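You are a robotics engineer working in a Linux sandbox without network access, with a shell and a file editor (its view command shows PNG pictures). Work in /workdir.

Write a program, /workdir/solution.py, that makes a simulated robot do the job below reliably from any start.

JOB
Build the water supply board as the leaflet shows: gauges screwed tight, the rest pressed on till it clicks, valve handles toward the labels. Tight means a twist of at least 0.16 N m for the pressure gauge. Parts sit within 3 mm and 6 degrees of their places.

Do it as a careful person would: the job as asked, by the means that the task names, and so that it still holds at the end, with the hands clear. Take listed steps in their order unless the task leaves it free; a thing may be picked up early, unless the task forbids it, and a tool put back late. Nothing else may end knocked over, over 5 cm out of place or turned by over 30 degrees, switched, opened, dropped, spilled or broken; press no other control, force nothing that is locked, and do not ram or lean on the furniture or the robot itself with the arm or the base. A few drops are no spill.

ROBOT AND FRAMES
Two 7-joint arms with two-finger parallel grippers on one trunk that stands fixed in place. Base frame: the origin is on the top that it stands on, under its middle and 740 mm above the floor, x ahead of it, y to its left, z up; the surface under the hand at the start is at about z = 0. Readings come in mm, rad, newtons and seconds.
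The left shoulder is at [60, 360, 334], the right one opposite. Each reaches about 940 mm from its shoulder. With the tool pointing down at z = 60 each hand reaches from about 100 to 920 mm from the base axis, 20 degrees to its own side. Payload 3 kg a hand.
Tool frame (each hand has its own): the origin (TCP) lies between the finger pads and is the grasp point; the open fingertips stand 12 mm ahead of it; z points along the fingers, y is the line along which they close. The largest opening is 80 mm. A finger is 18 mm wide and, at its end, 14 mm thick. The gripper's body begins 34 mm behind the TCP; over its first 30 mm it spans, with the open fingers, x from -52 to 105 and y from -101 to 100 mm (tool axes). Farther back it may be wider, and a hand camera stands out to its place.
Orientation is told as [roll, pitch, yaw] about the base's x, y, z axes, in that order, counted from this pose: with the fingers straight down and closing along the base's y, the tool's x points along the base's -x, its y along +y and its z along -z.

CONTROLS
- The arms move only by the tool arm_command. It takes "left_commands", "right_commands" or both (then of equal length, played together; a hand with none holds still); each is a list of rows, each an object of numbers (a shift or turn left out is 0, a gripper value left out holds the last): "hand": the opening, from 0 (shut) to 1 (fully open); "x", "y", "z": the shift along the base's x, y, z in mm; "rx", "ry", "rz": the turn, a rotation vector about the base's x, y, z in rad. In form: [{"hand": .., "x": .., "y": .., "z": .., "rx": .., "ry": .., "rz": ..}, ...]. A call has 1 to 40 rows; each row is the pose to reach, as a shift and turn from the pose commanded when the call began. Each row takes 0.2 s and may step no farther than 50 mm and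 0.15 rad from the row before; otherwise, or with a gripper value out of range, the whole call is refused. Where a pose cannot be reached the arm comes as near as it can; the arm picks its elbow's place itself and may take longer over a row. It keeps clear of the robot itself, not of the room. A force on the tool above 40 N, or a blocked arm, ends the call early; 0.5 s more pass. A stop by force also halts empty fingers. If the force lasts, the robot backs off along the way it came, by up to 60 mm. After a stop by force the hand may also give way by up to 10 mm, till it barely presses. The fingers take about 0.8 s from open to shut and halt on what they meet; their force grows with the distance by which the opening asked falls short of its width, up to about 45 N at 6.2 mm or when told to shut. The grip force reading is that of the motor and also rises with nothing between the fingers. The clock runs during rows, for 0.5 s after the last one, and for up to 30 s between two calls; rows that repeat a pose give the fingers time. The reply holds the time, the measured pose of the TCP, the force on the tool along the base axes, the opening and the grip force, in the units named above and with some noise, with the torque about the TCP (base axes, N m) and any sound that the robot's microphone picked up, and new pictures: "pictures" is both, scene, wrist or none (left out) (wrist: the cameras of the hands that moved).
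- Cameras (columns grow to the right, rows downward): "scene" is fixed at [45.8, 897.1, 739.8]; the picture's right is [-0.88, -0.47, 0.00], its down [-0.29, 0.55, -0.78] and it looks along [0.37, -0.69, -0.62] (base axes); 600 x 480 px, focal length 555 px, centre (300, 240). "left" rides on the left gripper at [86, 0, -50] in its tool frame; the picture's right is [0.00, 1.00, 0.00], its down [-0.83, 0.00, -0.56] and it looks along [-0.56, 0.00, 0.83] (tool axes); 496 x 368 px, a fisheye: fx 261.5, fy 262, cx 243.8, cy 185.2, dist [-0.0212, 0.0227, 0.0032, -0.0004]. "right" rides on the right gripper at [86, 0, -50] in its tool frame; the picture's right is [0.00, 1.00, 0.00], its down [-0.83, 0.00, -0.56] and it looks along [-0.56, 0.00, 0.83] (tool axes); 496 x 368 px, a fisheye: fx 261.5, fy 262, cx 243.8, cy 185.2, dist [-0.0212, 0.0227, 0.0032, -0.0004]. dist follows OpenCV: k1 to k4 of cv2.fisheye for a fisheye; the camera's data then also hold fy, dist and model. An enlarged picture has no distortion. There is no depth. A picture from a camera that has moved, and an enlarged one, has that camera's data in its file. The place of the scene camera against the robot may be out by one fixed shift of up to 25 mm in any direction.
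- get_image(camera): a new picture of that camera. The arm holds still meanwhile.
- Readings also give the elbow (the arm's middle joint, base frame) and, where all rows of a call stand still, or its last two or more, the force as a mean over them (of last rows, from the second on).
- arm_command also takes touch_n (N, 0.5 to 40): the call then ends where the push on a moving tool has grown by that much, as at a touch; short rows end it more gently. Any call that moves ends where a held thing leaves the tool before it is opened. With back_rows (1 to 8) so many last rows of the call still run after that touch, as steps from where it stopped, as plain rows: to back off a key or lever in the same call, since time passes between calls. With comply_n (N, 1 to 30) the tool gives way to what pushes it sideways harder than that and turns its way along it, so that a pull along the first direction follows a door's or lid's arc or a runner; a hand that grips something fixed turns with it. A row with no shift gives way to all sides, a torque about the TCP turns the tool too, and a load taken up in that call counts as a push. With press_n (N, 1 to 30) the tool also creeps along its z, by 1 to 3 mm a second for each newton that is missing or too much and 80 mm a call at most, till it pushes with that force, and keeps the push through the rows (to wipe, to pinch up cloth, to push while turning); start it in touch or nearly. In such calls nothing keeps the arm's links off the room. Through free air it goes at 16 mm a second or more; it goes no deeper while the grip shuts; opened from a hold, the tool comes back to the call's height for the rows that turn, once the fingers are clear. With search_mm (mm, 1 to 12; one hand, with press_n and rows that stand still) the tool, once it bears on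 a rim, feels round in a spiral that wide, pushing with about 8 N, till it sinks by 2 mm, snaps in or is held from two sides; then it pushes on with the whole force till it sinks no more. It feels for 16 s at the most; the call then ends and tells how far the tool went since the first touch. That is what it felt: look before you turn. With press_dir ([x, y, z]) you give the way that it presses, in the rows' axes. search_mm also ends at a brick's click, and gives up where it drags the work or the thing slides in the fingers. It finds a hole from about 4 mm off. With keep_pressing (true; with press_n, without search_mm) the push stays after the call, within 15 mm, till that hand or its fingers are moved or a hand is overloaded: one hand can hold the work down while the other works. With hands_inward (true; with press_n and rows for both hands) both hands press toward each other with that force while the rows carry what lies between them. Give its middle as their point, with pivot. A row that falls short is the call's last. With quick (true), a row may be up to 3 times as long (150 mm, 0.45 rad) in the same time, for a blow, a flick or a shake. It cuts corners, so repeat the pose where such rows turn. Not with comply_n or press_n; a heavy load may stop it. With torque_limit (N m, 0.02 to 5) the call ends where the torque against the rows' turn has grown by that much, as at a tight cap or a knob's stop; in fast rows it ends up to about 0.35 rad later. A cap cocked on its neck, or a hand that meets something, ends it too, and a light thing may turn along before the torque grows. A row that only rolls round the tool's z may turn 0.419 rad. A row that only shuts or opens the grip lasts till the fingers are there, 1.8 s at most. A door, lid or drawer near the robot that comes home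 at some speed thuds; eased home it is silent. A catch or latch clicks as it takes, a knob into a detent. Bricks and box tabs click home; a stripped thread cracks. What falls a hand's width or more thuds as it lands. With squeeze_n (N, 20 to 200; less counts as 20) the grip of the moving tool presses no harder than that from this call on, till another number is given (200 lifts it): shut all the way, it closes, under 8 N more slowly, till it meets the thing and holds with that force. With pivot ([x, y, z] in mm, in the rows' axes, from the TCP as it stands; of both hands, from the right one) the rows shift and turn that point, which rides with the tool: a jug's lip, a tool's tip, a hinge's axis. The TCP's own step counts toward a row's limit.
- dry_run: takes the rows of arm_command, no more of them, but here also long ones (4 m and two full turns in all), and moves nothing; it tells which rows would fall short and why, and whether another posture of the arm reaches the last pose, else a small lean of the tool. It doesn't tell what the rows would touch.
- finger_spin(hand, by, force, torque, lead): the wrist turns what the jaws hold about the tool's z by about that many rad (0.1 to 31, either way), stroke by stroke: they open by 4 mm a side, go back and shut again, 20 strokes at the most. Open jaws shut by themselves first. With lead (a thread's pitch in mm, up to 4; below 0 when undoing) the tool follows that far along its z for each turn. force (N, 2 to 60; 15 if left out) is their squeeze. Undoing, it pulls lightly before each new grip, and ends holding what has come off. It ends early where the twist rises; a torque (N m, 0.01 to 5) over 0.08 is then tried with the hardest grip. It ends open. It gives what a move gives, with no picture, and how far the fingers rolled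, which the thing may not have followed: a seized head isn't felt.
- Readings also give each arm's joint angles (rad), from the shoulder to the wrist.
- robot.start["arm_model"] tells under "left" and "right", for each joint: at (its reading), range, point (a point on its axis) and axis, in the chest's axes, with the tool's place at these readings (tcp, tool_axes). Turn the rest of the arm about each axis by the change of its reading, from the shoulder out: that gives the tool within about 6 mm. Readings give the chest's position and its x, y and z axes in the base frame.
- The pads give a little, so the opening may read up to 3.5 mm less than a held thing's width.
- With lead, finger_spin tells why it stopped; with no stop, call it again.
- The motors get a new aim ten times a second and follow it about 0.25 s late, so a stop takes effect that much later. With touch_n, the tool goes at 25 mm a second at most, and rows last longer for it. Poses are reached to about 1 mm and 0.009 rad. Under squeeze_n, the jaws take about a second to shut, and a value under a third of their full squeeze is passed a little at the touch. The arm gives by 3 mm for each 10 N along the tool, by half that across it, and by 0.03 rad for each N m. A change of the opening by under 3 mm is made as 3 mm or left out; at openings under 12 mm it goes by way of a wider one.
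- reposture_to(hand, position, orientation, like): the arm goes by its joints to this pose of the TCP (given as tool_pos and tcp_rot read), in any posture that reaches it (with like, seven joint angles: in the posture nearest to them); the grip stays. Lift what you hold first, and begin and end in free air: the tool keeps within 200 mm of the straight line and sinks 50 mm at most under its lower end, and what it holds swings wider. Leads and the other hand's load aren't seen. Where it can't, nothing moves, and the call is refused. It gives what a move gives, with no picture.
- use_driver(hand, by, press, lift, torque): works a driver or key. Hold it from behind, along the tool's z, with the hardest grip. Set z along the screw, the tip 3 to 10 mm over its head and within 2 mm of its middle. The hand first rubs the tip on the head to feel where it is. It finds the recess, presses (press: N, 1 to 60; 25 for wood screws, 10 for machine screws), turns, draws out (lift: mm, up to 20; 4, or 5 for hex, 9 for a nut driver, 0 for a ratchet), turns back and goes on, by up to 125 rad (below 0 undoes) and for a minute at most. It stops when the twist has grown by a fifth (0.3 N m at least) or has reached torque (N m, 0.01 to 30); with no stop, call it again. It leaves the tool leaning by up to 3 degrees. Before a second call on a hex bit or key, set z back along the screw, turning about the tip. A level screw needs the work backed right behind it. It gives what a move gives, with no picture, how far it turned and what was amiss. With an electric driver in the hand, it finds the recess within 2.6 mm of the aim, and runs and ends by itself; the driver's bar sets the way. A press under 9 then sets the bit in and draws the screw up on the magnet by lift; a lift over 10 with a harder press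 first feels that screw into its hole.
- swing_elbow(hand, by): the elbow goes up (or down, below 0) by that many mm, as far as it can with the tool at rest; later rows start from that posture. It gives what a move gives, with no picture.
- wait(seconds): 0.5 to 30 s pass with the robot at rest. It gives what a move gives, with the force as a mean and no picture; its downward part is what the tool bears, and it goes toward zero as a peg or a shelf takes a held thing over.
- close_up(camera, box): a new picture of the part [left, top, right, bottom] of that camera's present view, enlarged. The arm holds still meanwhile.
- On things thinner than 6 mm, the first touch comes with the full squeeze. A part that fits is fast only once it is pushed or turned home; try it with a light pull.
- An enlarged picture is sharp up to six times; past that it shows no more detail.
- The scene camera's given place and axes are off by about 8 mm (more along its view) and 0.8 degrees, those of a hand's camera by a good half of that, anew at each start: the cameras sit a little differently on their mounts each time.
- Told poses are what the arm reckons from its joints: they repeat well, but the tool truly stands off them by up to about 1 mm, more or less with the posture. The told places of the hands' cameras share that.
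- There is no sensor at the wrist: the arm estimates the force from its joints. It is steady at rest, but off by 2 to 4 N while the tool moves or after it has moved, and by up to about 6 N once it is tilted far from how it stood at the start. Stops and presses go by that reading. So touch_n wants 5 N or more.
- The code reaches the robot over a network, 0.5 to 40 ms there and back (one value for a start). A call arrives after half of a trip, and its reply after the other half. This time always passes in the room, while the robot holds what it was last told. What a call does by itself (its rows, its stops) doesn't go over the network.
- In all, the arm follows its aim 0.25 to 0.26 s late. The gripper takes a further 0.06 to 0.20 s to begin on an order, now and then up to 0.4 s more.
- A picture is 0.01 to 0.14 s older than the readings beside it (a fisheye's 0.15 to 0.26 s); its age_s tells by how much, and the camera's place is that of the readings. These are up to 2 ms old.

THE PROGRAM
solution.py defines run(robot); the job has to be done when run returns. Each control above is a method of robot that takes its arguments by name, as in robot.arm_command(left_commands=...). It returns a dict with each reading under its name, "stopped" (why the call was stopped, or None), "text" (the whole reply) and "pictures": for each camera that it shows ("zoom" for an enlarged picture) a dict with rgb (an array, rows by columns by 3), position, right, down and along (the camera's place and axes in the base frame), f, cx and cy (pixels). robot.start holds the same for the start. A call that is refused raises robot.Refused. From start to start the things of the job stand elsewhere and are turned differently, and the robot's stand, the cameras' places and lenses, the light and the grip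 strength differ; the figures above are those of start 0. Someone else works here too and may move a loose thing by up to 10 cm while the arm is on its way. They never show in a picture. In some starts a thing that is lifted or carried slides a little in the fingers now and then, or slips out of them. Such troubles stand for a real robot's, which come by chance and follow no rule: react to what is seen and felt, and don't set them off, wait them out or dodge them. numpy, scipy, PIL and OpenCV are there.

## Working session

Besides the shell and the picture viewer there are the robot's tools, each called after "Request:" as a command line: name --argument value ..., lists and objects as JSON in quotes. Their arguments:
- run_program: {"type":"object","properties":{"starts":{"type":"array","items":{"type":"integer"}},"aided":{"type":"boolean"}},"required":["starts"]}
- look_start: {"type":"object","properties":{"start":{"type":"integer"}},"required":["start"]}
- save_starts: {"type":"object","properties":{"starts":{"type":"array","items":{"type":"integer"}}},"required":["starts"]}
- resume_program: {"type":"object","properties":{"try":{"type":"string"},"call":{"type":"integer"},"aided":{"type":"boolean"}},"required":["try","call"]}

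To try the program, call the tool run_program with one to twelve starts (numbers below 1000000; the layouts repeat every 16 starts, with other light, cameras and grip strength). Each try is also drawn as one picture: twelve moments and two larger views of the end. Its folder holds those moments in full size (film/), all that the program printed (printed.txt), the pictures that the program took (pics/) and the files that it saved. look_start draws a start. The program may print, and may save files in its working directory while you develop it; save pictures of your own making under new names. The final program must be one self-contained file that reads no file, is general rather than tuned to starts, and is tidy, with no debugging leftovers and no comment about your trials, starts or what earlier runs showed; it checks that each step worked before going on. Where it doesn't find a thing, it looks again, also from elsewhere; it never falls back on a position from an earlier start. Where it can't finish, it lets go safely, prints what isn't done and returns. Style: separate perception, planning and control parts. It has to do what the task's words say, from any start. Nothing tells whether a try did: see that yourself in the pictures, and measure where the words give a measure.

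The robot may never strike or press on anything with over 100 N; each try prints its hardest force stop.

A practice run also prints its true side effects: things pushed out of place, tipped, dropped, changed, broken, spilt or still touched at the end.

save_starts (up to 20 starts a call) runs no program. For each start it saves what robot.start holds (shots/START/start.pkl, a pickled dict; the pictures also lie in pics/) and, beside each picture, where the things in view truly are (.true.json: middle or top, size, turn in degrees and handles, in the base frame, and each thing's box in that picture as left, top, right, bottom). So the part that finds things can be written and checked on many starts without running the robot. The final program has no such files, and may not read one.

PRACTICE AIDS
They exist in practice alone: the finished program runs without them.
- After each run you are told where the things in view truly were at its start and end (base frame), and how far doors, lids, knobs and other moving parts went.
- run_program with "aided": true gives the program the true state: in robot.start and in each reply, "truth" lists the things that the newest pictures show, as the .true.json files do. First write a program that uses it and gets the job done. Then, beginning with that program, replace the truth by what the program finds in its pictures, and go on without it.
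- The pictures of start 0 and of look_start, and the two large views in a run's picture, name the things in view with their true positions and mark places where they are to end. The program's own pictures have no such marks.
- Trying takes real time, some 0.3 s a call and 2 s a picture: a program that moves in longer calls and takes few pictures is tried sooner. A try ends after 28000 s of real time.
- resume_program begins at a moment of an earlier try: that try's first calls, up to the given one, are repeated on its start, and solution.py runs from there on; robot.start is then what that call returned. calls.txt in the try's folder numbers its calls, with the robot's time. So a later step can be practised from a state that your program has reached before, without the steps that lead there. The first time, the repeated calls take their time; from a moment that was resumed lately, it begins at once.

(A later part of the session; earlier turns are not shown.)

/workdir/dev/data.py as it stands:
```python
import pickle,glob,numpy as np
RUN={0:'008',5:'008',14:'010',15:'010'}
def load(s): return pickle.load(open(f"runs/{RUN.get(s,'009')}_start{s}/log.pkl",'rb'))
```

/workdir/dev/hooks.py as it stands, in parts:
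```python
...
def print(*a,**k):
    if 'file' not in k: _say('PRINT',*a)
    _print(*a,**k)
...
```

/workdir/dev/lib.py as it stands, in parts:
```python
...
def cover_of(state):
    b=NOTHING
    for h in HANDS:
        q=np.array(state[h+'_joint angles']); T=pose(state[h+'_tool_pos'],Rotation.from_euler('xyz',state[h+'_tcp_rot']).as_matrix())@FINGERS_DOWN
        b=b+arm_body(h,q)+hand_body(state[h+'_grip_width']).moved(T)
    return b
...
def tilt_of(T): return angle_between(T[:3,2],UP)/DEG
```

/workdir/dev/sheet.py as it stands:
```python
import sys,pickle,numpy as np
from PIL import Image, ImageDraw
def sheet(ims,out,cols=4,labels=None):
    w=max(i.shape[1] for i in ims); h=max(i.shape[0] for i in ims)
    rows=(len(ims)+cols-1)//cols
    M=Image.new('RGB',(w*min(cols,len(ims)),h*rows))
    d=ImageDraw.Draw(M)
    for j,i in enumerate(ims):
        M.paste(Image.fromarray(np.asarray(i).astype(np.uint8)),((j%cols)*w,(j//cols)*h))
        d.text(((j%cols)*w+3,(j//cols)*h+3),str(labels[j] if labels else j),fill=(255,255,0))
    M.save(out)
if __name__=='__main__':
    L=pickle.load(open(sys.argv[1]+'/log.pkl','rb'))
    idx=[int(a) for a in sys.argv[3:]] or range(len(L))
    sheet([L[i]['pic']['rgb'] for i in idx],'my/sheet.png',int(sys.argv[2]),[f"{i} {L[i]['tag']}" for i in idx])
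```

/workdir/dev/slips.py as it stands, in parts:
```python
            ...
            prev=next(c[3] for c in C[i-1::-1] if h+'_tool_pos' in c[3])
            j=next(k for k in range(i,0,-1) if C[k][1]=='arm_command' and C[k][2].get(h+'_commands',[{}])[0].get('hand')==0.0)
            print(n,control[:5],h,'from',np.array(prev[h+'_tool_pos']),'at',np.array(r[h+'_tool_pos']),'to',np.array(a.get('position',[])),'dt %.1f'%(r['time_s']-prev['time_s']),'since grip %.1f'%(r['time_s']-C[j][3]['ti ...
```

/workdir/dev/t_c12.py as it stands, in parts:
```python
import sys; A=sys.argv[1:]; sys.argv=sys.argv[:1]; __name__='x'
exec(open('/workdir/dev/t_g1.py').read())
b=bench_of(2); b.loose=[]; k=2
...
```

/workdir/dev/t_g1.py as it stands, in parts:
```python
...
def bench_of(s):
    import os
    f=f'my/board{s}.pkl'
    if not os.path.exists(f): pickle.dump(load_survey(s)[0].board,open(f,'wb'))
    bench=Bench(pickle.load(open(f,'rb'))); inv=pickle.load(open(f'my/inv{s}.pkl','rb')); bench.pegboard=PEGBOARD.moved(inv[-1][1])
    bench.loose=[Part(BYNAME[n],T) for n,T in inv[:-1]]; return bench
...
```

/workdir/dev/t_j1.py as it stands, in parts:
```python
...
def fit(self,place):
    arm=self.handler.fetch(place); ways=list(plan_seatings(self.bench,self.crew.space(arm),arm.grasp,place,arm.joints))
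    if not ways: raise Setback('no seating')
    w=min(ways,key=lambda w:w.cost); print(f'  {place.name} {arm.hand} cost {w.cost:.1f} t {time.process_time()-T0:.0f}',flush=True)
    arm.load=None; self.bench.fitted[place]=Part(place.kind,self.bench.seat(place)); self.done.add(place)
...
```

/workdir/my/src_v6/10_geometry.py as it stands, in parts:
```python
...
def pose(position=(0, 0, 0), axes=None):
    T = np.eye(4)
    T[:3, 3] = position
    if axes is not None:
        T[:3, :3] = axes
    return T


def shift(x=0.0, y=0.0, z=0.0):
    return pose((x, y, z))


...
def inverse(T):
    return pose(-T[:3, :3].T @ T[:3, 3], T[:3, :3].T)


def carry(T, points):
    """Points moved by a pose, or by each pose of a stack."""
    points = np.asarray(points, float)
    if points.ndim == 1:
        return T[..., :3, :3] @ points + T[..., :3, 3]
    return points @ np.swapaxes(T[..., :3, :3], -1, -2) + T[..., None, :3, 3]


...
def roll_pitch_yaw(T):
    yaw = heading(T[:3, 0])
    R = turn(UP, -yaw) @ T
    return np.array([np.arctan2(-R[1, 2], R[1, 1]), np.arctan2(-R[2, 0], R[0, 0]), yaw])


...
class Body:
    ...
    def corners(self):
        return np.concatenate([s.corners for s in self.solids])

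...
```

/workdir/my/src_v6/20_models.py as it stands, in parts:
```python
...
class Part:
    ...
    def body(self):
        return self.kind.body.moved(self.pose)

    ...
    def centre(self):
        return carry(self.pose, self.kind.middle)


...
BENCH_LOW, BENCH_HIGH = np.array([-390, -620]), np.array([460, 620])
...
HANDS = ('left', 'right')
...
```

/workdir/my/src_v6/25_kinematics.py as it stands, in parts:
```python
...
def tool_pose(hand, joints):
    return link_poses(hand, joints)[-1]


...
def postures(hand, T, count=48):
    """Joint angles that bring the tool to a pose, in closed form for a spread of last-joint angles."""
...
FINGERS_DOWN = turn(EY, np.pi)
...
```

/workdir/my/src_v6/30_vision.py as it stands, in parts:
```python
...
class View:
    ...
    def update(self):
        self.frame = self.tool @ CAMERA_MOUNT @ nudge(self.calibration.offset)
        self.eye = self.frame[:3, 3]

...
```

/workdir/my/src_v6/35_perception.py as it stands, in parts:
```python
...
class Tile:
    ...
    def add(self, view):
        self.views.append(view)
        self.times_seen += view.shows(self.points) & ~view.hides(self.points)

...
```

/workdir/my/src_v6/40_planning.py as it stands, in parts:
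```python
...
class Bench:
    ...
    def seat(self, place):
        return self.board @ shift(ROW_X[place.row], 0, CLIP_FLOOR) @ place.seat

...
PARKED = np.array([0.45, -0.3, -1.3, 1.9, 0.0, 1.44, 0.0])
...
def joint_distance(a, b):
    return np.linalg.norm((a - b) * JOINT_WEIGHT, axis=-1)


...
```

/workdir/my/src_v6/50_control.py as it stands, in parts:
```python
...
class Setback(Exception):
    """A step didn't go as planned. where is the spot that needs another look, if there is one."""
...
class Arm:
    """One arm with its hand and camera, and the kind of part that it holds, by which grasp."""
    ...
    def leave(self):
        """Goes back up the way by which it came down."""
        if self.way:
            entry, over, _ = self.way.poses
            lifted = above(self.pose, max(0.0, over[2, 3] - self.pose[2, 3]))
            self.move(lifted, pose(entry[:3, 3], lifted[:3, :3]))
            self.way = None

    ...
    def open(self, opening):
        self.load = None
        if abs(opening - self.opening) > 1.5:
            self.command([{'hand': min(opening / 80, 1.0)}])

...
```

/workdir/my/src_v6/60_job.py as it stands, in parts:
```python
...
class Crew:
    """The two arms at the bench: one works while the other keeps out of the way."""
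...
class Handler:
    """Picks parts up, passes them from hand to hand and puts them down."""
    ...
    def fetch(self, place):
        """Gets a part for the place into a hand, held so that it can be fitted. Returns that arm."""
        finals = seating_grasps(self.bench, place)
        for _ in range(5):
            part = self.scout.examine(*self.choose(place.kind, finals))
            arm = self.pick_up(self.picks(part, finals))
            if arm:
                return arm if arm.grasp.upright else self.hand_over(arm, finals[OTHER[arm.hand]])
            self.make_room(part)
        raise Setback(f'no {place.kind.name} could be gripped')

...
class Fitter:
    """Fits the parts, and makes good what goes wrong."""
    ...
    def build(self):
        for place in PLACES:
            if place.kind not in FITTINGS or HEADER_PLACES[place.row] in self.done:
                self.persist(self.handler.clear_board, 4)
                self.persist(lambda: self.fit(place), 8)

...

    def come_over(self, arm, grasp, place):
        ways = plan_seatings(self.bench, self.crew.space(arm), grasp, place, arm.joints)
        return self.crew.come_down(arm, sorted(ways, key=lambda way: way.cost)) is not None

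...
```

View /workdir/runs/032_start46/film.png

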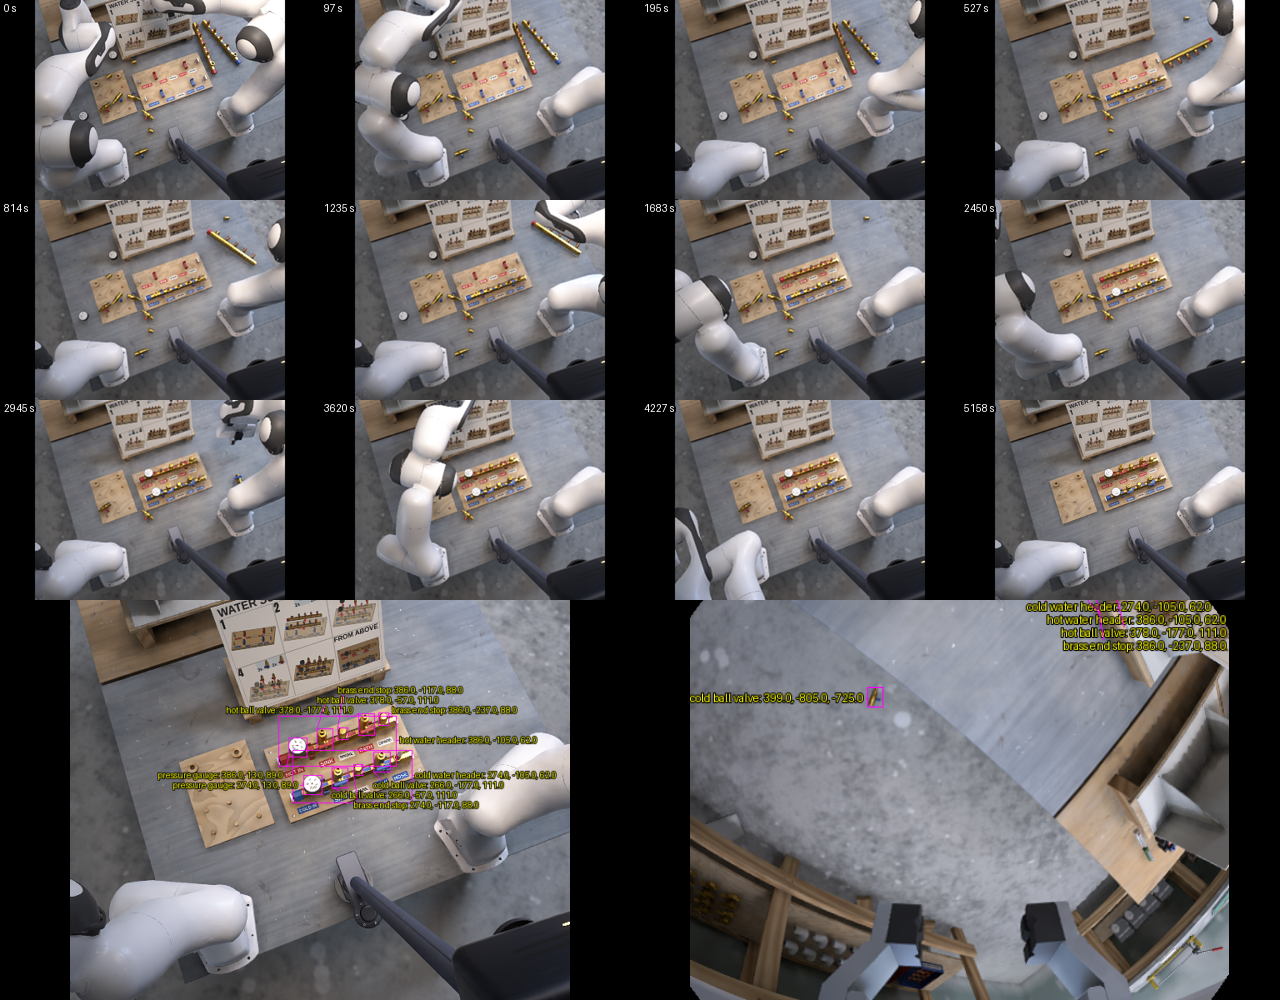

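```bash
cd /workdir; awk '$1>=328 && $1<=960' runs/032_start46/log.txt | grep -vE "dry_run|shut |feel |recheck|survey|= None <|pick_up$|make_room|fetch|examine" | cut -c1-175 | head -70
```

```text
 328   462  1345   [reposture_to] stopped: stopped (right hand): the held thing left the tool; the commanded pose is now the measured one heard: thud
 328   462  1345  fit red header !! the red header slipped out of the right hand
 328   462  1345  PRINT Setback: the red header slipped out of the right hand.
 357   495  1412  fit red header
 368   539  1445    = <red header [365, -480, 19] t97> err[-0.5 -1.1 -1.3] tilt 97/102 c0.54
 379   558  1459      take right <red header [368, -479, 19] t97> side w16+12 at[ -3.5 -12.   46. ] m11.0 = None at [ 351.9 -468.5   20.4] F[ 1.   0.7 -0.9] w15.2
 380   560  1462     put_down right
 381   560  1463      check_grip right = ( True) side w16+12 at[ -1.3 -12.4  43.6] m11.0 err[-0.6 -1.   0.3] tilt 97/101 #13 s0.48 d[-2.6 -0.6  1.6] r[3.9 0.4 0.5]
 400   590  1501    = <red header [411, -437, 13] t97> err[-1.4  0.7 -1.5] tilt 97/90 c0.59
 413   612  1518      take right <red header [410, -437, 12] t97> side w16+12 at[ -7. -12.  46.] m9.7 = None at [ 413.4 -417.7   17.5] F[ 1.6 -0.5 -0.2] w15.2
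 414   614  1520     put_down right
 415   614  1522      check_grip right = ( True) side w16+12 at[ -3.4 -12.2  47.8] m9.7 err[-1.1  1.6 -0.7] tilt 86/90 #15 s0.70 d[ 0.2 -0.9  0.4] r[ 8.8  5.5 -0. ]
 423   630  1543       [arm_command] stopped: stopped in row 21 (right hand): the force on the tool changed by as much as was asked; the commanded pose now lies on the row's l
 431   639  1557    = <red header [456, -572, 13] t97> err[-0.3  0.6 -1.5] tilt 97/90 c0.57
 440   654  1570      take right <red header [455, -573, 13] t97> side w16+12 at[ -7. -12.  46.] m9.7 = None at [ 437.4 -580.2   18.2] F[ 1.   0.8 -0.5] w15.2
 441   657  1573     put_down right
 442   657  1574      check_grip right = ( True) side w16+12 at[ -3.7 -11.7  47.5] m9.7 err[-0.4 -0.   0. ] tilt 86/90 #17 s0.64 d[0.1 0.6 0.2] r[-9.2  4.6 -0. ]
 446   666  1585       [arm_command] stopped: stopped in row 22 (right hand): the force on the tool changed by as much as was asked; the commanded pose now lies on the row's l
 453   675  1598    = <red header [367, -618, 13] t97> err[ 0.2 -1.  -1.5] tilt 97/90 c0.54
 462   691  1611      take right <red header [367, -618, 13] t97> side w16+12 at[ -7. -12.  46.] m9.7 = None at [ 355.5 -633.    17.4] F[ 1.8 -0.6 -0.9] w15.2
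 463   693  1613      [arm_command] stopped: stopped in row 8 (right hand): the held thing left the tool; the commanded pose is now the measured one heard: thud
 463   693  1613     pick_up !! the red header slipped out of the right hand
 463   693  1613  PRINT Setback: the red header slipped out of the right hand.
 508   746  1669  fit red header
 515   764  1689    = <red header [365, -630, 13] t97> err[-3.6 -1.8 -1.4] tilt 97/90 c0.54
 525   781  1702      take right <red header [367, -629, 13] t97> side w16+12 at[ -7. -12.  46.] m9.7 = None at [ 355.2 -644.4   18.2] F[ 2.2 -0.4 -1.2] w15.2
 526   783  1705     put_down right
 527   783  1706      check_grip right = ( True) side w16+12 at[ -5.4 -11.9  48.5] m9.7 err[ 0.1  0.1 -0.9] tilt 90/90 #20 s0.73 d[-0.1  1.8 -0.3] r[-6.5  0.1  0.1]
 532   795  1720       [arm_command] stopped: stopped in row 22 (right hand): the force on the tool changed by as much as was asked; the commanded pose now lies on the row's l
 543   809  1737    = <red header [412, -530, 13] t97> err[-0.4 -0.5 -1.5] tilt 97/90 c0.59
 551   823  1748      take right <red header [412, -529, 13] t97> side w16+12 at[ -7. -12.  46.] m9.7 = None at [ 409.7 -548.3   17.9] F[ 1.2 -0.6  0.2] w15.2
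 552   825  1750     put_down right
 553   825  1752      check_grip right = ( True) side w16+12 at[ -3.8 -12.1  46.5] m9.7 err[ 0.5 -1.8 -1. ] tilt 86/90 #22 s0.60 d[ 0.3 -0.3  0.1] r[-8.8 -5.3 -0. ]
 561   841  1775       [arm_command] stopped: stopped in row 21 (right hand): the force on the tool changed by as much as was asked; the commanded pose now lies on the row's l
 571   855  1791    = <red header [413, -615, 13] t97> err[ 0.6  0.3 -1.5] tilt 97/90 c0.56
 582   873  1806      take right <red header [412, -614, 12] t97> side w16+12 at[ -7. -12.  46.] m9.7 = None at [ 424.1 -599.4   17.2] F[-0.7 -1.1 -0.2] w15.2
 583   875  1809     put_down right
 584   875  1810      check_grip right = ( True) side w16+12 at[ -3.  -11.8  45.9] m9.7 err[ 0.   2.1 -1.1] tilt 86/90 #24 s0.67 d[0.2 1.  0.8] r[10.6 -0.2 -0. ]
 591   890  1829       [arm_command] stopped: stopped in row 21 (right hand): the force on the tool changed by as much as was asked; the commanded pose now lies on the row's l
 598   899  1843    = <red header [457, -528, 13] t97> err[ 0.5 -0.3 -1.5] tilt 97/90 c0.56
 607   915  1857      take right <red header [457, -529, 12] t97> side w16+12 at[ -7. -12.  46.] m9.7 = None at [ 445.  -543.7   17.8] F[ 1.1  0.1 -0.9] w15.2
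 608   917  1860     put_down right
 609   917  1861      check_grip right = ( True) side w16+12 at[ -3.6 -11.9  46.4] m9.7 err[ 0.2 -1.3 -0.4] tilt 87/90 #26 s0.61 d[-0.1 -0.5  0.5] r[-9.7 -0.5 -0.1]
 616   932  1881       [arm_command] stopped: stopped in row 21 (right hand): the force on the tool changed by as much as was asked; the commanded pose now lies on the row's l
 626   945  1897    = <red header [411, -613, 13] t97> err[-0.9  0.3 -1.5] tilt 97/90 c0.63
 635   960  1909      take right <red header [413, -611, 13] t97> side w16+12 at[ -7. -12.  46.] m9.7 = None at [ 424.9 -596.5   17.3] F[ 0.5 -0.4 -0.1] w15.2
 636   962  1911     put_down right
 637   962  1913      check_grip right = ( True) side w16+12 at[ -4.8 -12.   48.6] m9.7 err[ 0.5  0.6 -1.3] tilt 91/90 #28 s0.75 d[ 0.1 -2.   0.5] r[ 5.9 -0.8  0.1]
 644   976  1928       [arm_command] stopped: stopped in row 22 (right hand): the force on the tool changed by as much as was asked; the commanded pose now lies on the row's l
 646   979  1931  PRINT Setback: no red header could be gripped.
 646   979  1931  fit red header
 656   991  1948    = <red header [458, -531, 13] t97> err[ 0.  -0.8 -1.5] tilt 97/90 c0.60
 664  1005  1959      take right <red header [459, -530, 13] t97> side w16+12 at[ -7. -12.  46.] m9.7 = None at [ 456.2 -549.8   17.5] F[1.8 0.1 0.3] w15.2
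 665  1007  1961     put_down right
 666  1007  1962      check_grip right = ( True) side w16+12 at[ -3.2 -12.   46. ] m9.7 err[ 1.2 -1.3 -0.2] tilt 86/90 #30 s0.62 d[ 0.5 -0.8  0.7] r[-8.9 -5.5 -0. ]
 673  1022  1979       [arm_command] stopped: stopped in row 21 (right hand): the force on the tool changed by as much as was asked; the commanded pose now lies on the row's l
 685  1037  1996    = <red header [409, -483, 13] t97> err[-1.7 -0.9 -1.5] tilt 97/90 c0.74
 698  1059  2012      take right <red header [410, -482, 13] t97> side w16+12 at[ -7. -12.  46.] m9.7 = None at [ 402.5 -465.1   17.6] F[ 0.5  0.8 -0.9] w15.2
 699  1061  2014     put_down right
 700  1061  2015      check_grip right = ( True) side w16+12 at[ -3.  -12.3  47.6] m9.7 err[-0.7  0.6  0.1] tilt 86/90 #32 s0.68 d[ 0.4 -0.6  0.7] r[5.2 9.4 0. ]
 707  1075  2032       [arm_command] stopped: stopped in row 21 (right hand): the force on the tool changed by as much as was asked; the commanded pose now lies on the row's l
 715  1085  2044    = <red header [456, -572, 13] t97> err[ 1.   0.7 -1.5] tilt 97/90 c0.57
 727  1107  2059      take right <red header [453, -574, 13] t97> side w16+12 at[ -7. -12.  46.] m9.7 = None at [ 435.8 -581.2   18.3] F[ 2.4 -0.8 -0.5] w15.2
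 728  1109  2061     put_down right
 729  1109  2061      check_grip right = ( True) side w16+12 at[ -5.4 -11.7  49.1] m9.7 err[ 0.4  0.9 -1.1] tilt 91/90 #34 s0.71 d[ 0.9  2.3 -0.4] r[-5.6  3.4  0. ]
 737  1124  2079       [arm_command] stopped: stopped in row 21 (right hand): the force on the tool changed by as much as was asked; the commanded pose now lies on the row's l
 745  1133  2092    = <red header [368, -612, 13] t97> err[ 0.7  2.2 -1.5] tilt 97/90 c0.65
 757  1153  2108      take right <red header [366, -612, 12] t97> side w16+12 at[ -7. -12.  46.] m9.7 = None at [ 377.9 -596.8   18.4] F[ 1.6 -0.5 -0.1] w15.2
 758  1155  2110     put_down right
 759  1155  2111      check_grip right = ( True) side w16+12 at[ -4.1 -11.9  47.4] m9.7 err[-0.1  1.3 -0.3] tilt 86/90 #36 s0.65 d[-0.  -0.4 -0.3] r[10.3  0.6 -0.1]
```

```bash
cd /workdir; cat dev/lib.py | head -40; cat > dev/t_j2.py <<'E'
# the whole job with the real control code on an ideal robot: where loads travel
import sys; argv=sys.argv; __name__='x'
exec(open('/workdir/dev/t_g1.py').read())
PATH=[]; PH=['']; NCALL=[0]
class FRobot:
    class Refused(Exception): pass
    def __init__(s): s.q={h:PARKED.copy() for h in HANDS}; s.w={h:80. for h in HANDS}; s.expect=24; s.start=s.reply(); s.crew=None
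    def reply(s):
        r={'stopped':None,'text':''}
        for h in HANDS:
            T=tool_pose(h,s.q[h]); r.update({h+'_tool_pos':T[:3,3],h+'_tcp_rot':roll_pitch_yaw(T@FINGERS_DOWN),h+'_joint angles':s.q[h],h+'_grip_width':s.w[h],h+'_force':np.zeros(3)})
        return r
    def get_image(s,camera): return dict(s.reply(),pictures={camera:dict(rgb=np.zeros((8,8,3),np.uint8),f=261,cx=4,cy=4)})
    def note(s,h,qs,what):
        arm=s.crew.arms[h]
        if arm.load:
            P=carry(tool_pose(h,np.array(qs)),carry(inverse(arm.grasp.local),arm.load.middle))
            for a,b in zip(P,P[1:]): PATH.append((PH[0]+what,*(a+b)/2,np.linalg.norm(a-b)))
    def reposture_to(s,hand,position,orientation,like):
        NCALL[0]+=1; s.note(hand,np.linspace(s.q[hand],like,12),' swing'); s.q[hand]=np.array(like); return s.reply()
    def dry_run(s,**a): return s.reply()
    def arm_command(s,**a):
        h=next(h for h in HANDS if h+'_commands' in a); T0=tool_pose(h,s.q[h]); qs=[s.q[h]]; NCALL[0]+=1
        assert len(a[h+'_commands'])<=40
        for row in a[h+'_commands']:
            if 'hand' in row: s.w[h]=row['hand']*80 or s.expect; continue
            T=pose(T0[:3,3]+[row.get(k,0) for k in 'xyz'],Rotation.from_rotvec([row.get(k,0) for k in('rx','ry','rz')]).as_matrix()@T0[:3,:3])
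            o=postures(h,T,288)
            if len(o): qs.append(o[joint_distance(o,qs[-1]).argmin()])
        s.note(h,qs,' line') if len(qs)>1 else None; s.q[h]=qs[-1]; return s.reply()
class FScout:
    def examine(s,p,h): return p
    def recheck(s,*a): pass
    def check_grip(s,*a): return None,True
    def search(s,*a): pass
_take=Arm.take
def take(self,part,grasp): self.rig.robot.expect=grasp.width; PH[0]='lift' if PH[0]!='meet' else 'meet'; return _take(self,part,grasp)
Arm.take=take
def phase(cls,name,label):
    f=getattr(cls,name)
    def g(*a,**k): PH[0]=label; return f(*a,**k)
    setattr(cls,name,g)
phase(Handler,'hand_over','meet'); phase(Handler,'put_down','put'); phase(Fitter,'come_over','seat'); phase(Handler,'pick_up','lift')
_pd=Handler.put_down
def pd(self,arm):
    _pd(self,arm); p=self.bench.loose[-1]; p.pose=shift(z=-p.body.corners()[:,2].min())@p.pose; PUTS.append(f'{p.kind.name}{p.centre[:2].round().astype(int).tolist()}t{tilt_of(p.pose):.0f}')
Handler.put_down=pd; PUTS=[]
def fit(self,place):
    arm=self.handler.fetch(place)
    if not self.come_over(arm,arm.grasp,place): raise Setback('no seating')
    arm.load=None; self.bench.fitted[place]=Part(place.kind,self.bench.seat(place)); self.done.add(place); arm.leave()
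Fitter.fit=fit
_p=Fitter.persist; Fitter.persist=lambda s,t,n:_p(s,t,min(n,2))
def crew_for(bench):
    R=FRobot(); crew=Crew(R); R.crew=crew; crew.bench=bench; return crew
def report(bench):
    P=np.array([p[1:] for p in PATH]); ph=np.array([p[0] for p in PATH]); L=carry(inverse(bench.board),P[:,:3])
    d=np.minimum(L[:,:2]-BENCH_LOW,BENCH_HIGH-L[:,:2]).min(1); z=(L[:,2]-15).clip(1,None); r=0.3*np.exp(-d/(1.2*z*(z/130)**0.5))
    return 'risk %.0f len %.1fm'%((r*P[:,3]).sum(),P[:,3].sum()/1e3)+' | '+' '.join(f"{k}:{(r*P[:,3])[ph==k].sum():.0f}/z{np.average(L[ph==k,2],weights=P[ph==k,3]+1e-9):.0f}/{L[ph==k,2].max():.0f}" for k in sorted(set(ph)))
for s in map(int,argv[1:]):
    bench=bench_of(s); T0=time.process_time(); PATH.clear(); PUTS.clear(); NCALL[0]=0
    bench.loose=[p for p in bench.loose if not (s==2 and np.linalg.norm(p.centre[:2]-(313,50))<5)]
    f=Fitter(crew_for(bench),FScout()); f.build(); print(s,'done',len(f.done),'t',round(time.process_time()-T0),'puts',len(PUTS),'calls',NCALL[0],report(bench),flush=True)
E
cat > dev/j2.sh <<'E'
cd /workdir; export OMP_NUM_THREADS=1 OPENBLAS_NUM_THREADS=1; (timeout 570 python dev/t_j2.py 0 1 2 3 4 5 6 7 > my/ga.txt 2>&1 & timeout 570 python dev/t_j2.py 8 9 10 11 12 13 14 15 > my/gb.txt 2>&1; wait); cat my/ga.txt my/gb.txt | cut -c1-250
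E
bash dev/j2.sh
```

```text
import glob,sys,pickle,time
sys.path.insert(0,'/workdir/dev')
for _f in sorted(glob.glob('/workdir/src/*.py')): exec(compile(open(_f).read(),_f,'exec'))
from data import load
from sheet import sheet
np.set_printoptions(precision=2,suppress=True,linewidth=160)
def overlay(view,bodies,crop=None,size=400,others=None,gamma=.75,edges=True):
    """crop=(centre,half) in mm"""
    if crop is None: lo=np.zeros(2); k=size/view.size.max()
    else:
        r=crop[1]/view.grain(crop[0]); lo=view.project(np.array(crop[0],float))-r; k=size/(2*r)
    im=cv2.warpAffine(view.rgb,np.array([[k,0,-lo[0]*k],[0,k,-lo[1]*k]]),(size,size),flags=cv2.INTER_CUBIC)
    im=np.ascontiguousarray((255*(im/255.)**gamma).astype(np.uint8))
    for b in bodies:
        try: P=outline_points(b,others or NOTHING,view,max(.5,4*view.grain(b.centres.mean(0))/k))[0]
        except ValueError: continue
        for u,v in (view.project(P)-lo)*k: cv2.circle(im,(int(u*16),int(v*16)),12,(0,255,0),-1,shift=4)
    return im
KINDS={'hot ball valve':VALVES['red'],'cold ball valve':VALVES['blue'],'brass end stop':STOP,'pressure gauge':GAUGE,'hot water header':HEADERS['red'],'cold water header':HEADERS['blue']}
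def cover_of(state):
    b=NOTHING
    for h in HANDS:
        q=np.array(state[h+'_joint angles']); T=pose(state[h+'_tool_pos'],Rotation.from_euler('xyz',state[h+'_tcp_rot']).as_matrix())@FINGERS_DOWN
        b=b+arm_body(h,q)+hand_body(state[h+'_grip_width']).moved(T)
    return b
def tool_of(e):
    st,h=e['state'],e['cam']; return pose(st[h+'_tool_pos'],Rotation.from_euler('xyz',st[h+'_tcp_rot']).as_matrix())@FINGERS_DOWN
def tilt_of(T): return angle_between(T[:3,2],UP)/DEG
0 done 12 t 36 puts 3 calls 354 risk 950 len 12.8m | lift line:39/z75/141 meet swing:374/z195/343 put line:14/z70/124 put swing:165/z177/277 seat line:40/z171/213 seat swing:318/z184/259
1 done 12 t 55 puts 3 calls 357 risk 702 len 12.2m | lift line:32/z79/150 meet swing:205/z169/253 put line:10/z77/141 put swing:115/z159/226 seat line:40/z171/213 seat swing:299/z182/250
2 done 12 t 46 puts 3 calls 363 risk 1177 len 14.3m | lift line:24/z77/142 meet swing:383/z203/348 put line:5/z71/134 put swing:221/z210/340 seat line:42/z172/216 seat swing:501/z204/344
3 done 12 t 29 puts 1 calls 328 risk 831 len 10.8m | lift line:23/z77/142 meet swing:130/z146/227 put line:5/z73/124 put swing:48/z180/226 seat line:40/z171/213 seat swing:584/z205/369
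4 done 12 t 34 puts 1 calls 352 risk 886 len 12.1m | lift line:19/z75/135 meet swing:179/z163/248 put line:1/z66/117 put swing:38/z155/185 seat line:40/z171/213 seat swing:610/z212/374
5 done 12 t 42 puts 2 calls 351 risk 1239 len 15.7m | lift line:44/z77/142 meet swing:718/z191/320 put line:4/z68/124 put swing:124/z217/305 seat line:40/z171/213 seat swing:309/z192/230
6 done 12 t 33 puts 1 calls 316 risk 709 len 10.9m | lift line:26/z75/142 meet swing:150/z152/176 put line:1/z63/114 put swing:45/z147/201 seat line:40/z171/213 seat swing:448/z191/285
7 done 12 t 70 puts 4 calls 382 risk 1564 len 16.3m | lift line:37/z76/141 meet swing:742/z232/367 put line:8/z65/117 put swing:208/z185/311 seat line:40/z171/213 seat swing:531/z212/354
8 done 12 t 70 puts 4 calls 377 risk 895 len 13.8m | lift line:27/z74/142 meet swing:379/z188/305 put line:9/z69/127 put swing:113/z149/194 seat line:40/z171/213 seat swing:327/z191/286
9 done 12 t 63 puts 5 calls 424 risk 875 len 14.2m | lift line:37/z76/143 meet swing:168/z152/196 put line:11/z67/126 put swing:181/z164/282 seat line:40/z171/213 seat swing:438/z194/274
10 done 12 t 46 puts 3 calls 372 risk 1262 len 14.7m | lift line:34/z78/142 meet swing:415/z234/416 put line:5/z67/124 put swing:226/z169/291 seat line:44/z173/216 seat swing:537/z203/299
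11 done 12 t 41 puts 4 calls 371 risk 1377 len 16.7m | lift line:42/z77/142 meet swing:609/z200/327 put line:19/z69/124 put swing:276/z186/284 seat line:40/z171/213 seat swing:391/z194/281
12 done 12 t 33 puts 2 calls 349 risk 1236 len 15.5m | lift line:31/z76/142 meet swing:666/z206/436 put line:5/z68/122 put swing:234/z201/293 seat line:40/z171/213 seat swing:259/z181/247
13 done 12 t 54 puts 2 calls 373 risk 1177 len 12.7m | lift line:32/z81/142 meet swing:290/z187/290 put line:9/z79/134 put swing:350/z221/370 seat line:40/z171/213 seat swing:456/z204/284
14 done 12 t 50 puts 3 calls 364 risk 623 len 11.4m | lift line:28/z77/142 meet swing:110/z152/170 put line:6/z67/124 put swing:101/z167/251 seat line:40/z171/213 seat swing:337/z181/226
15 done 12 t 45 puts 1 calls 333 risk 864 len 10.9m | lift line:29/z78/142 meet swing:157/z174/276 put line:2/z73/120 put swing:276/z332/506 seat line:40/z171/213 seat swing:358/z193/364
```

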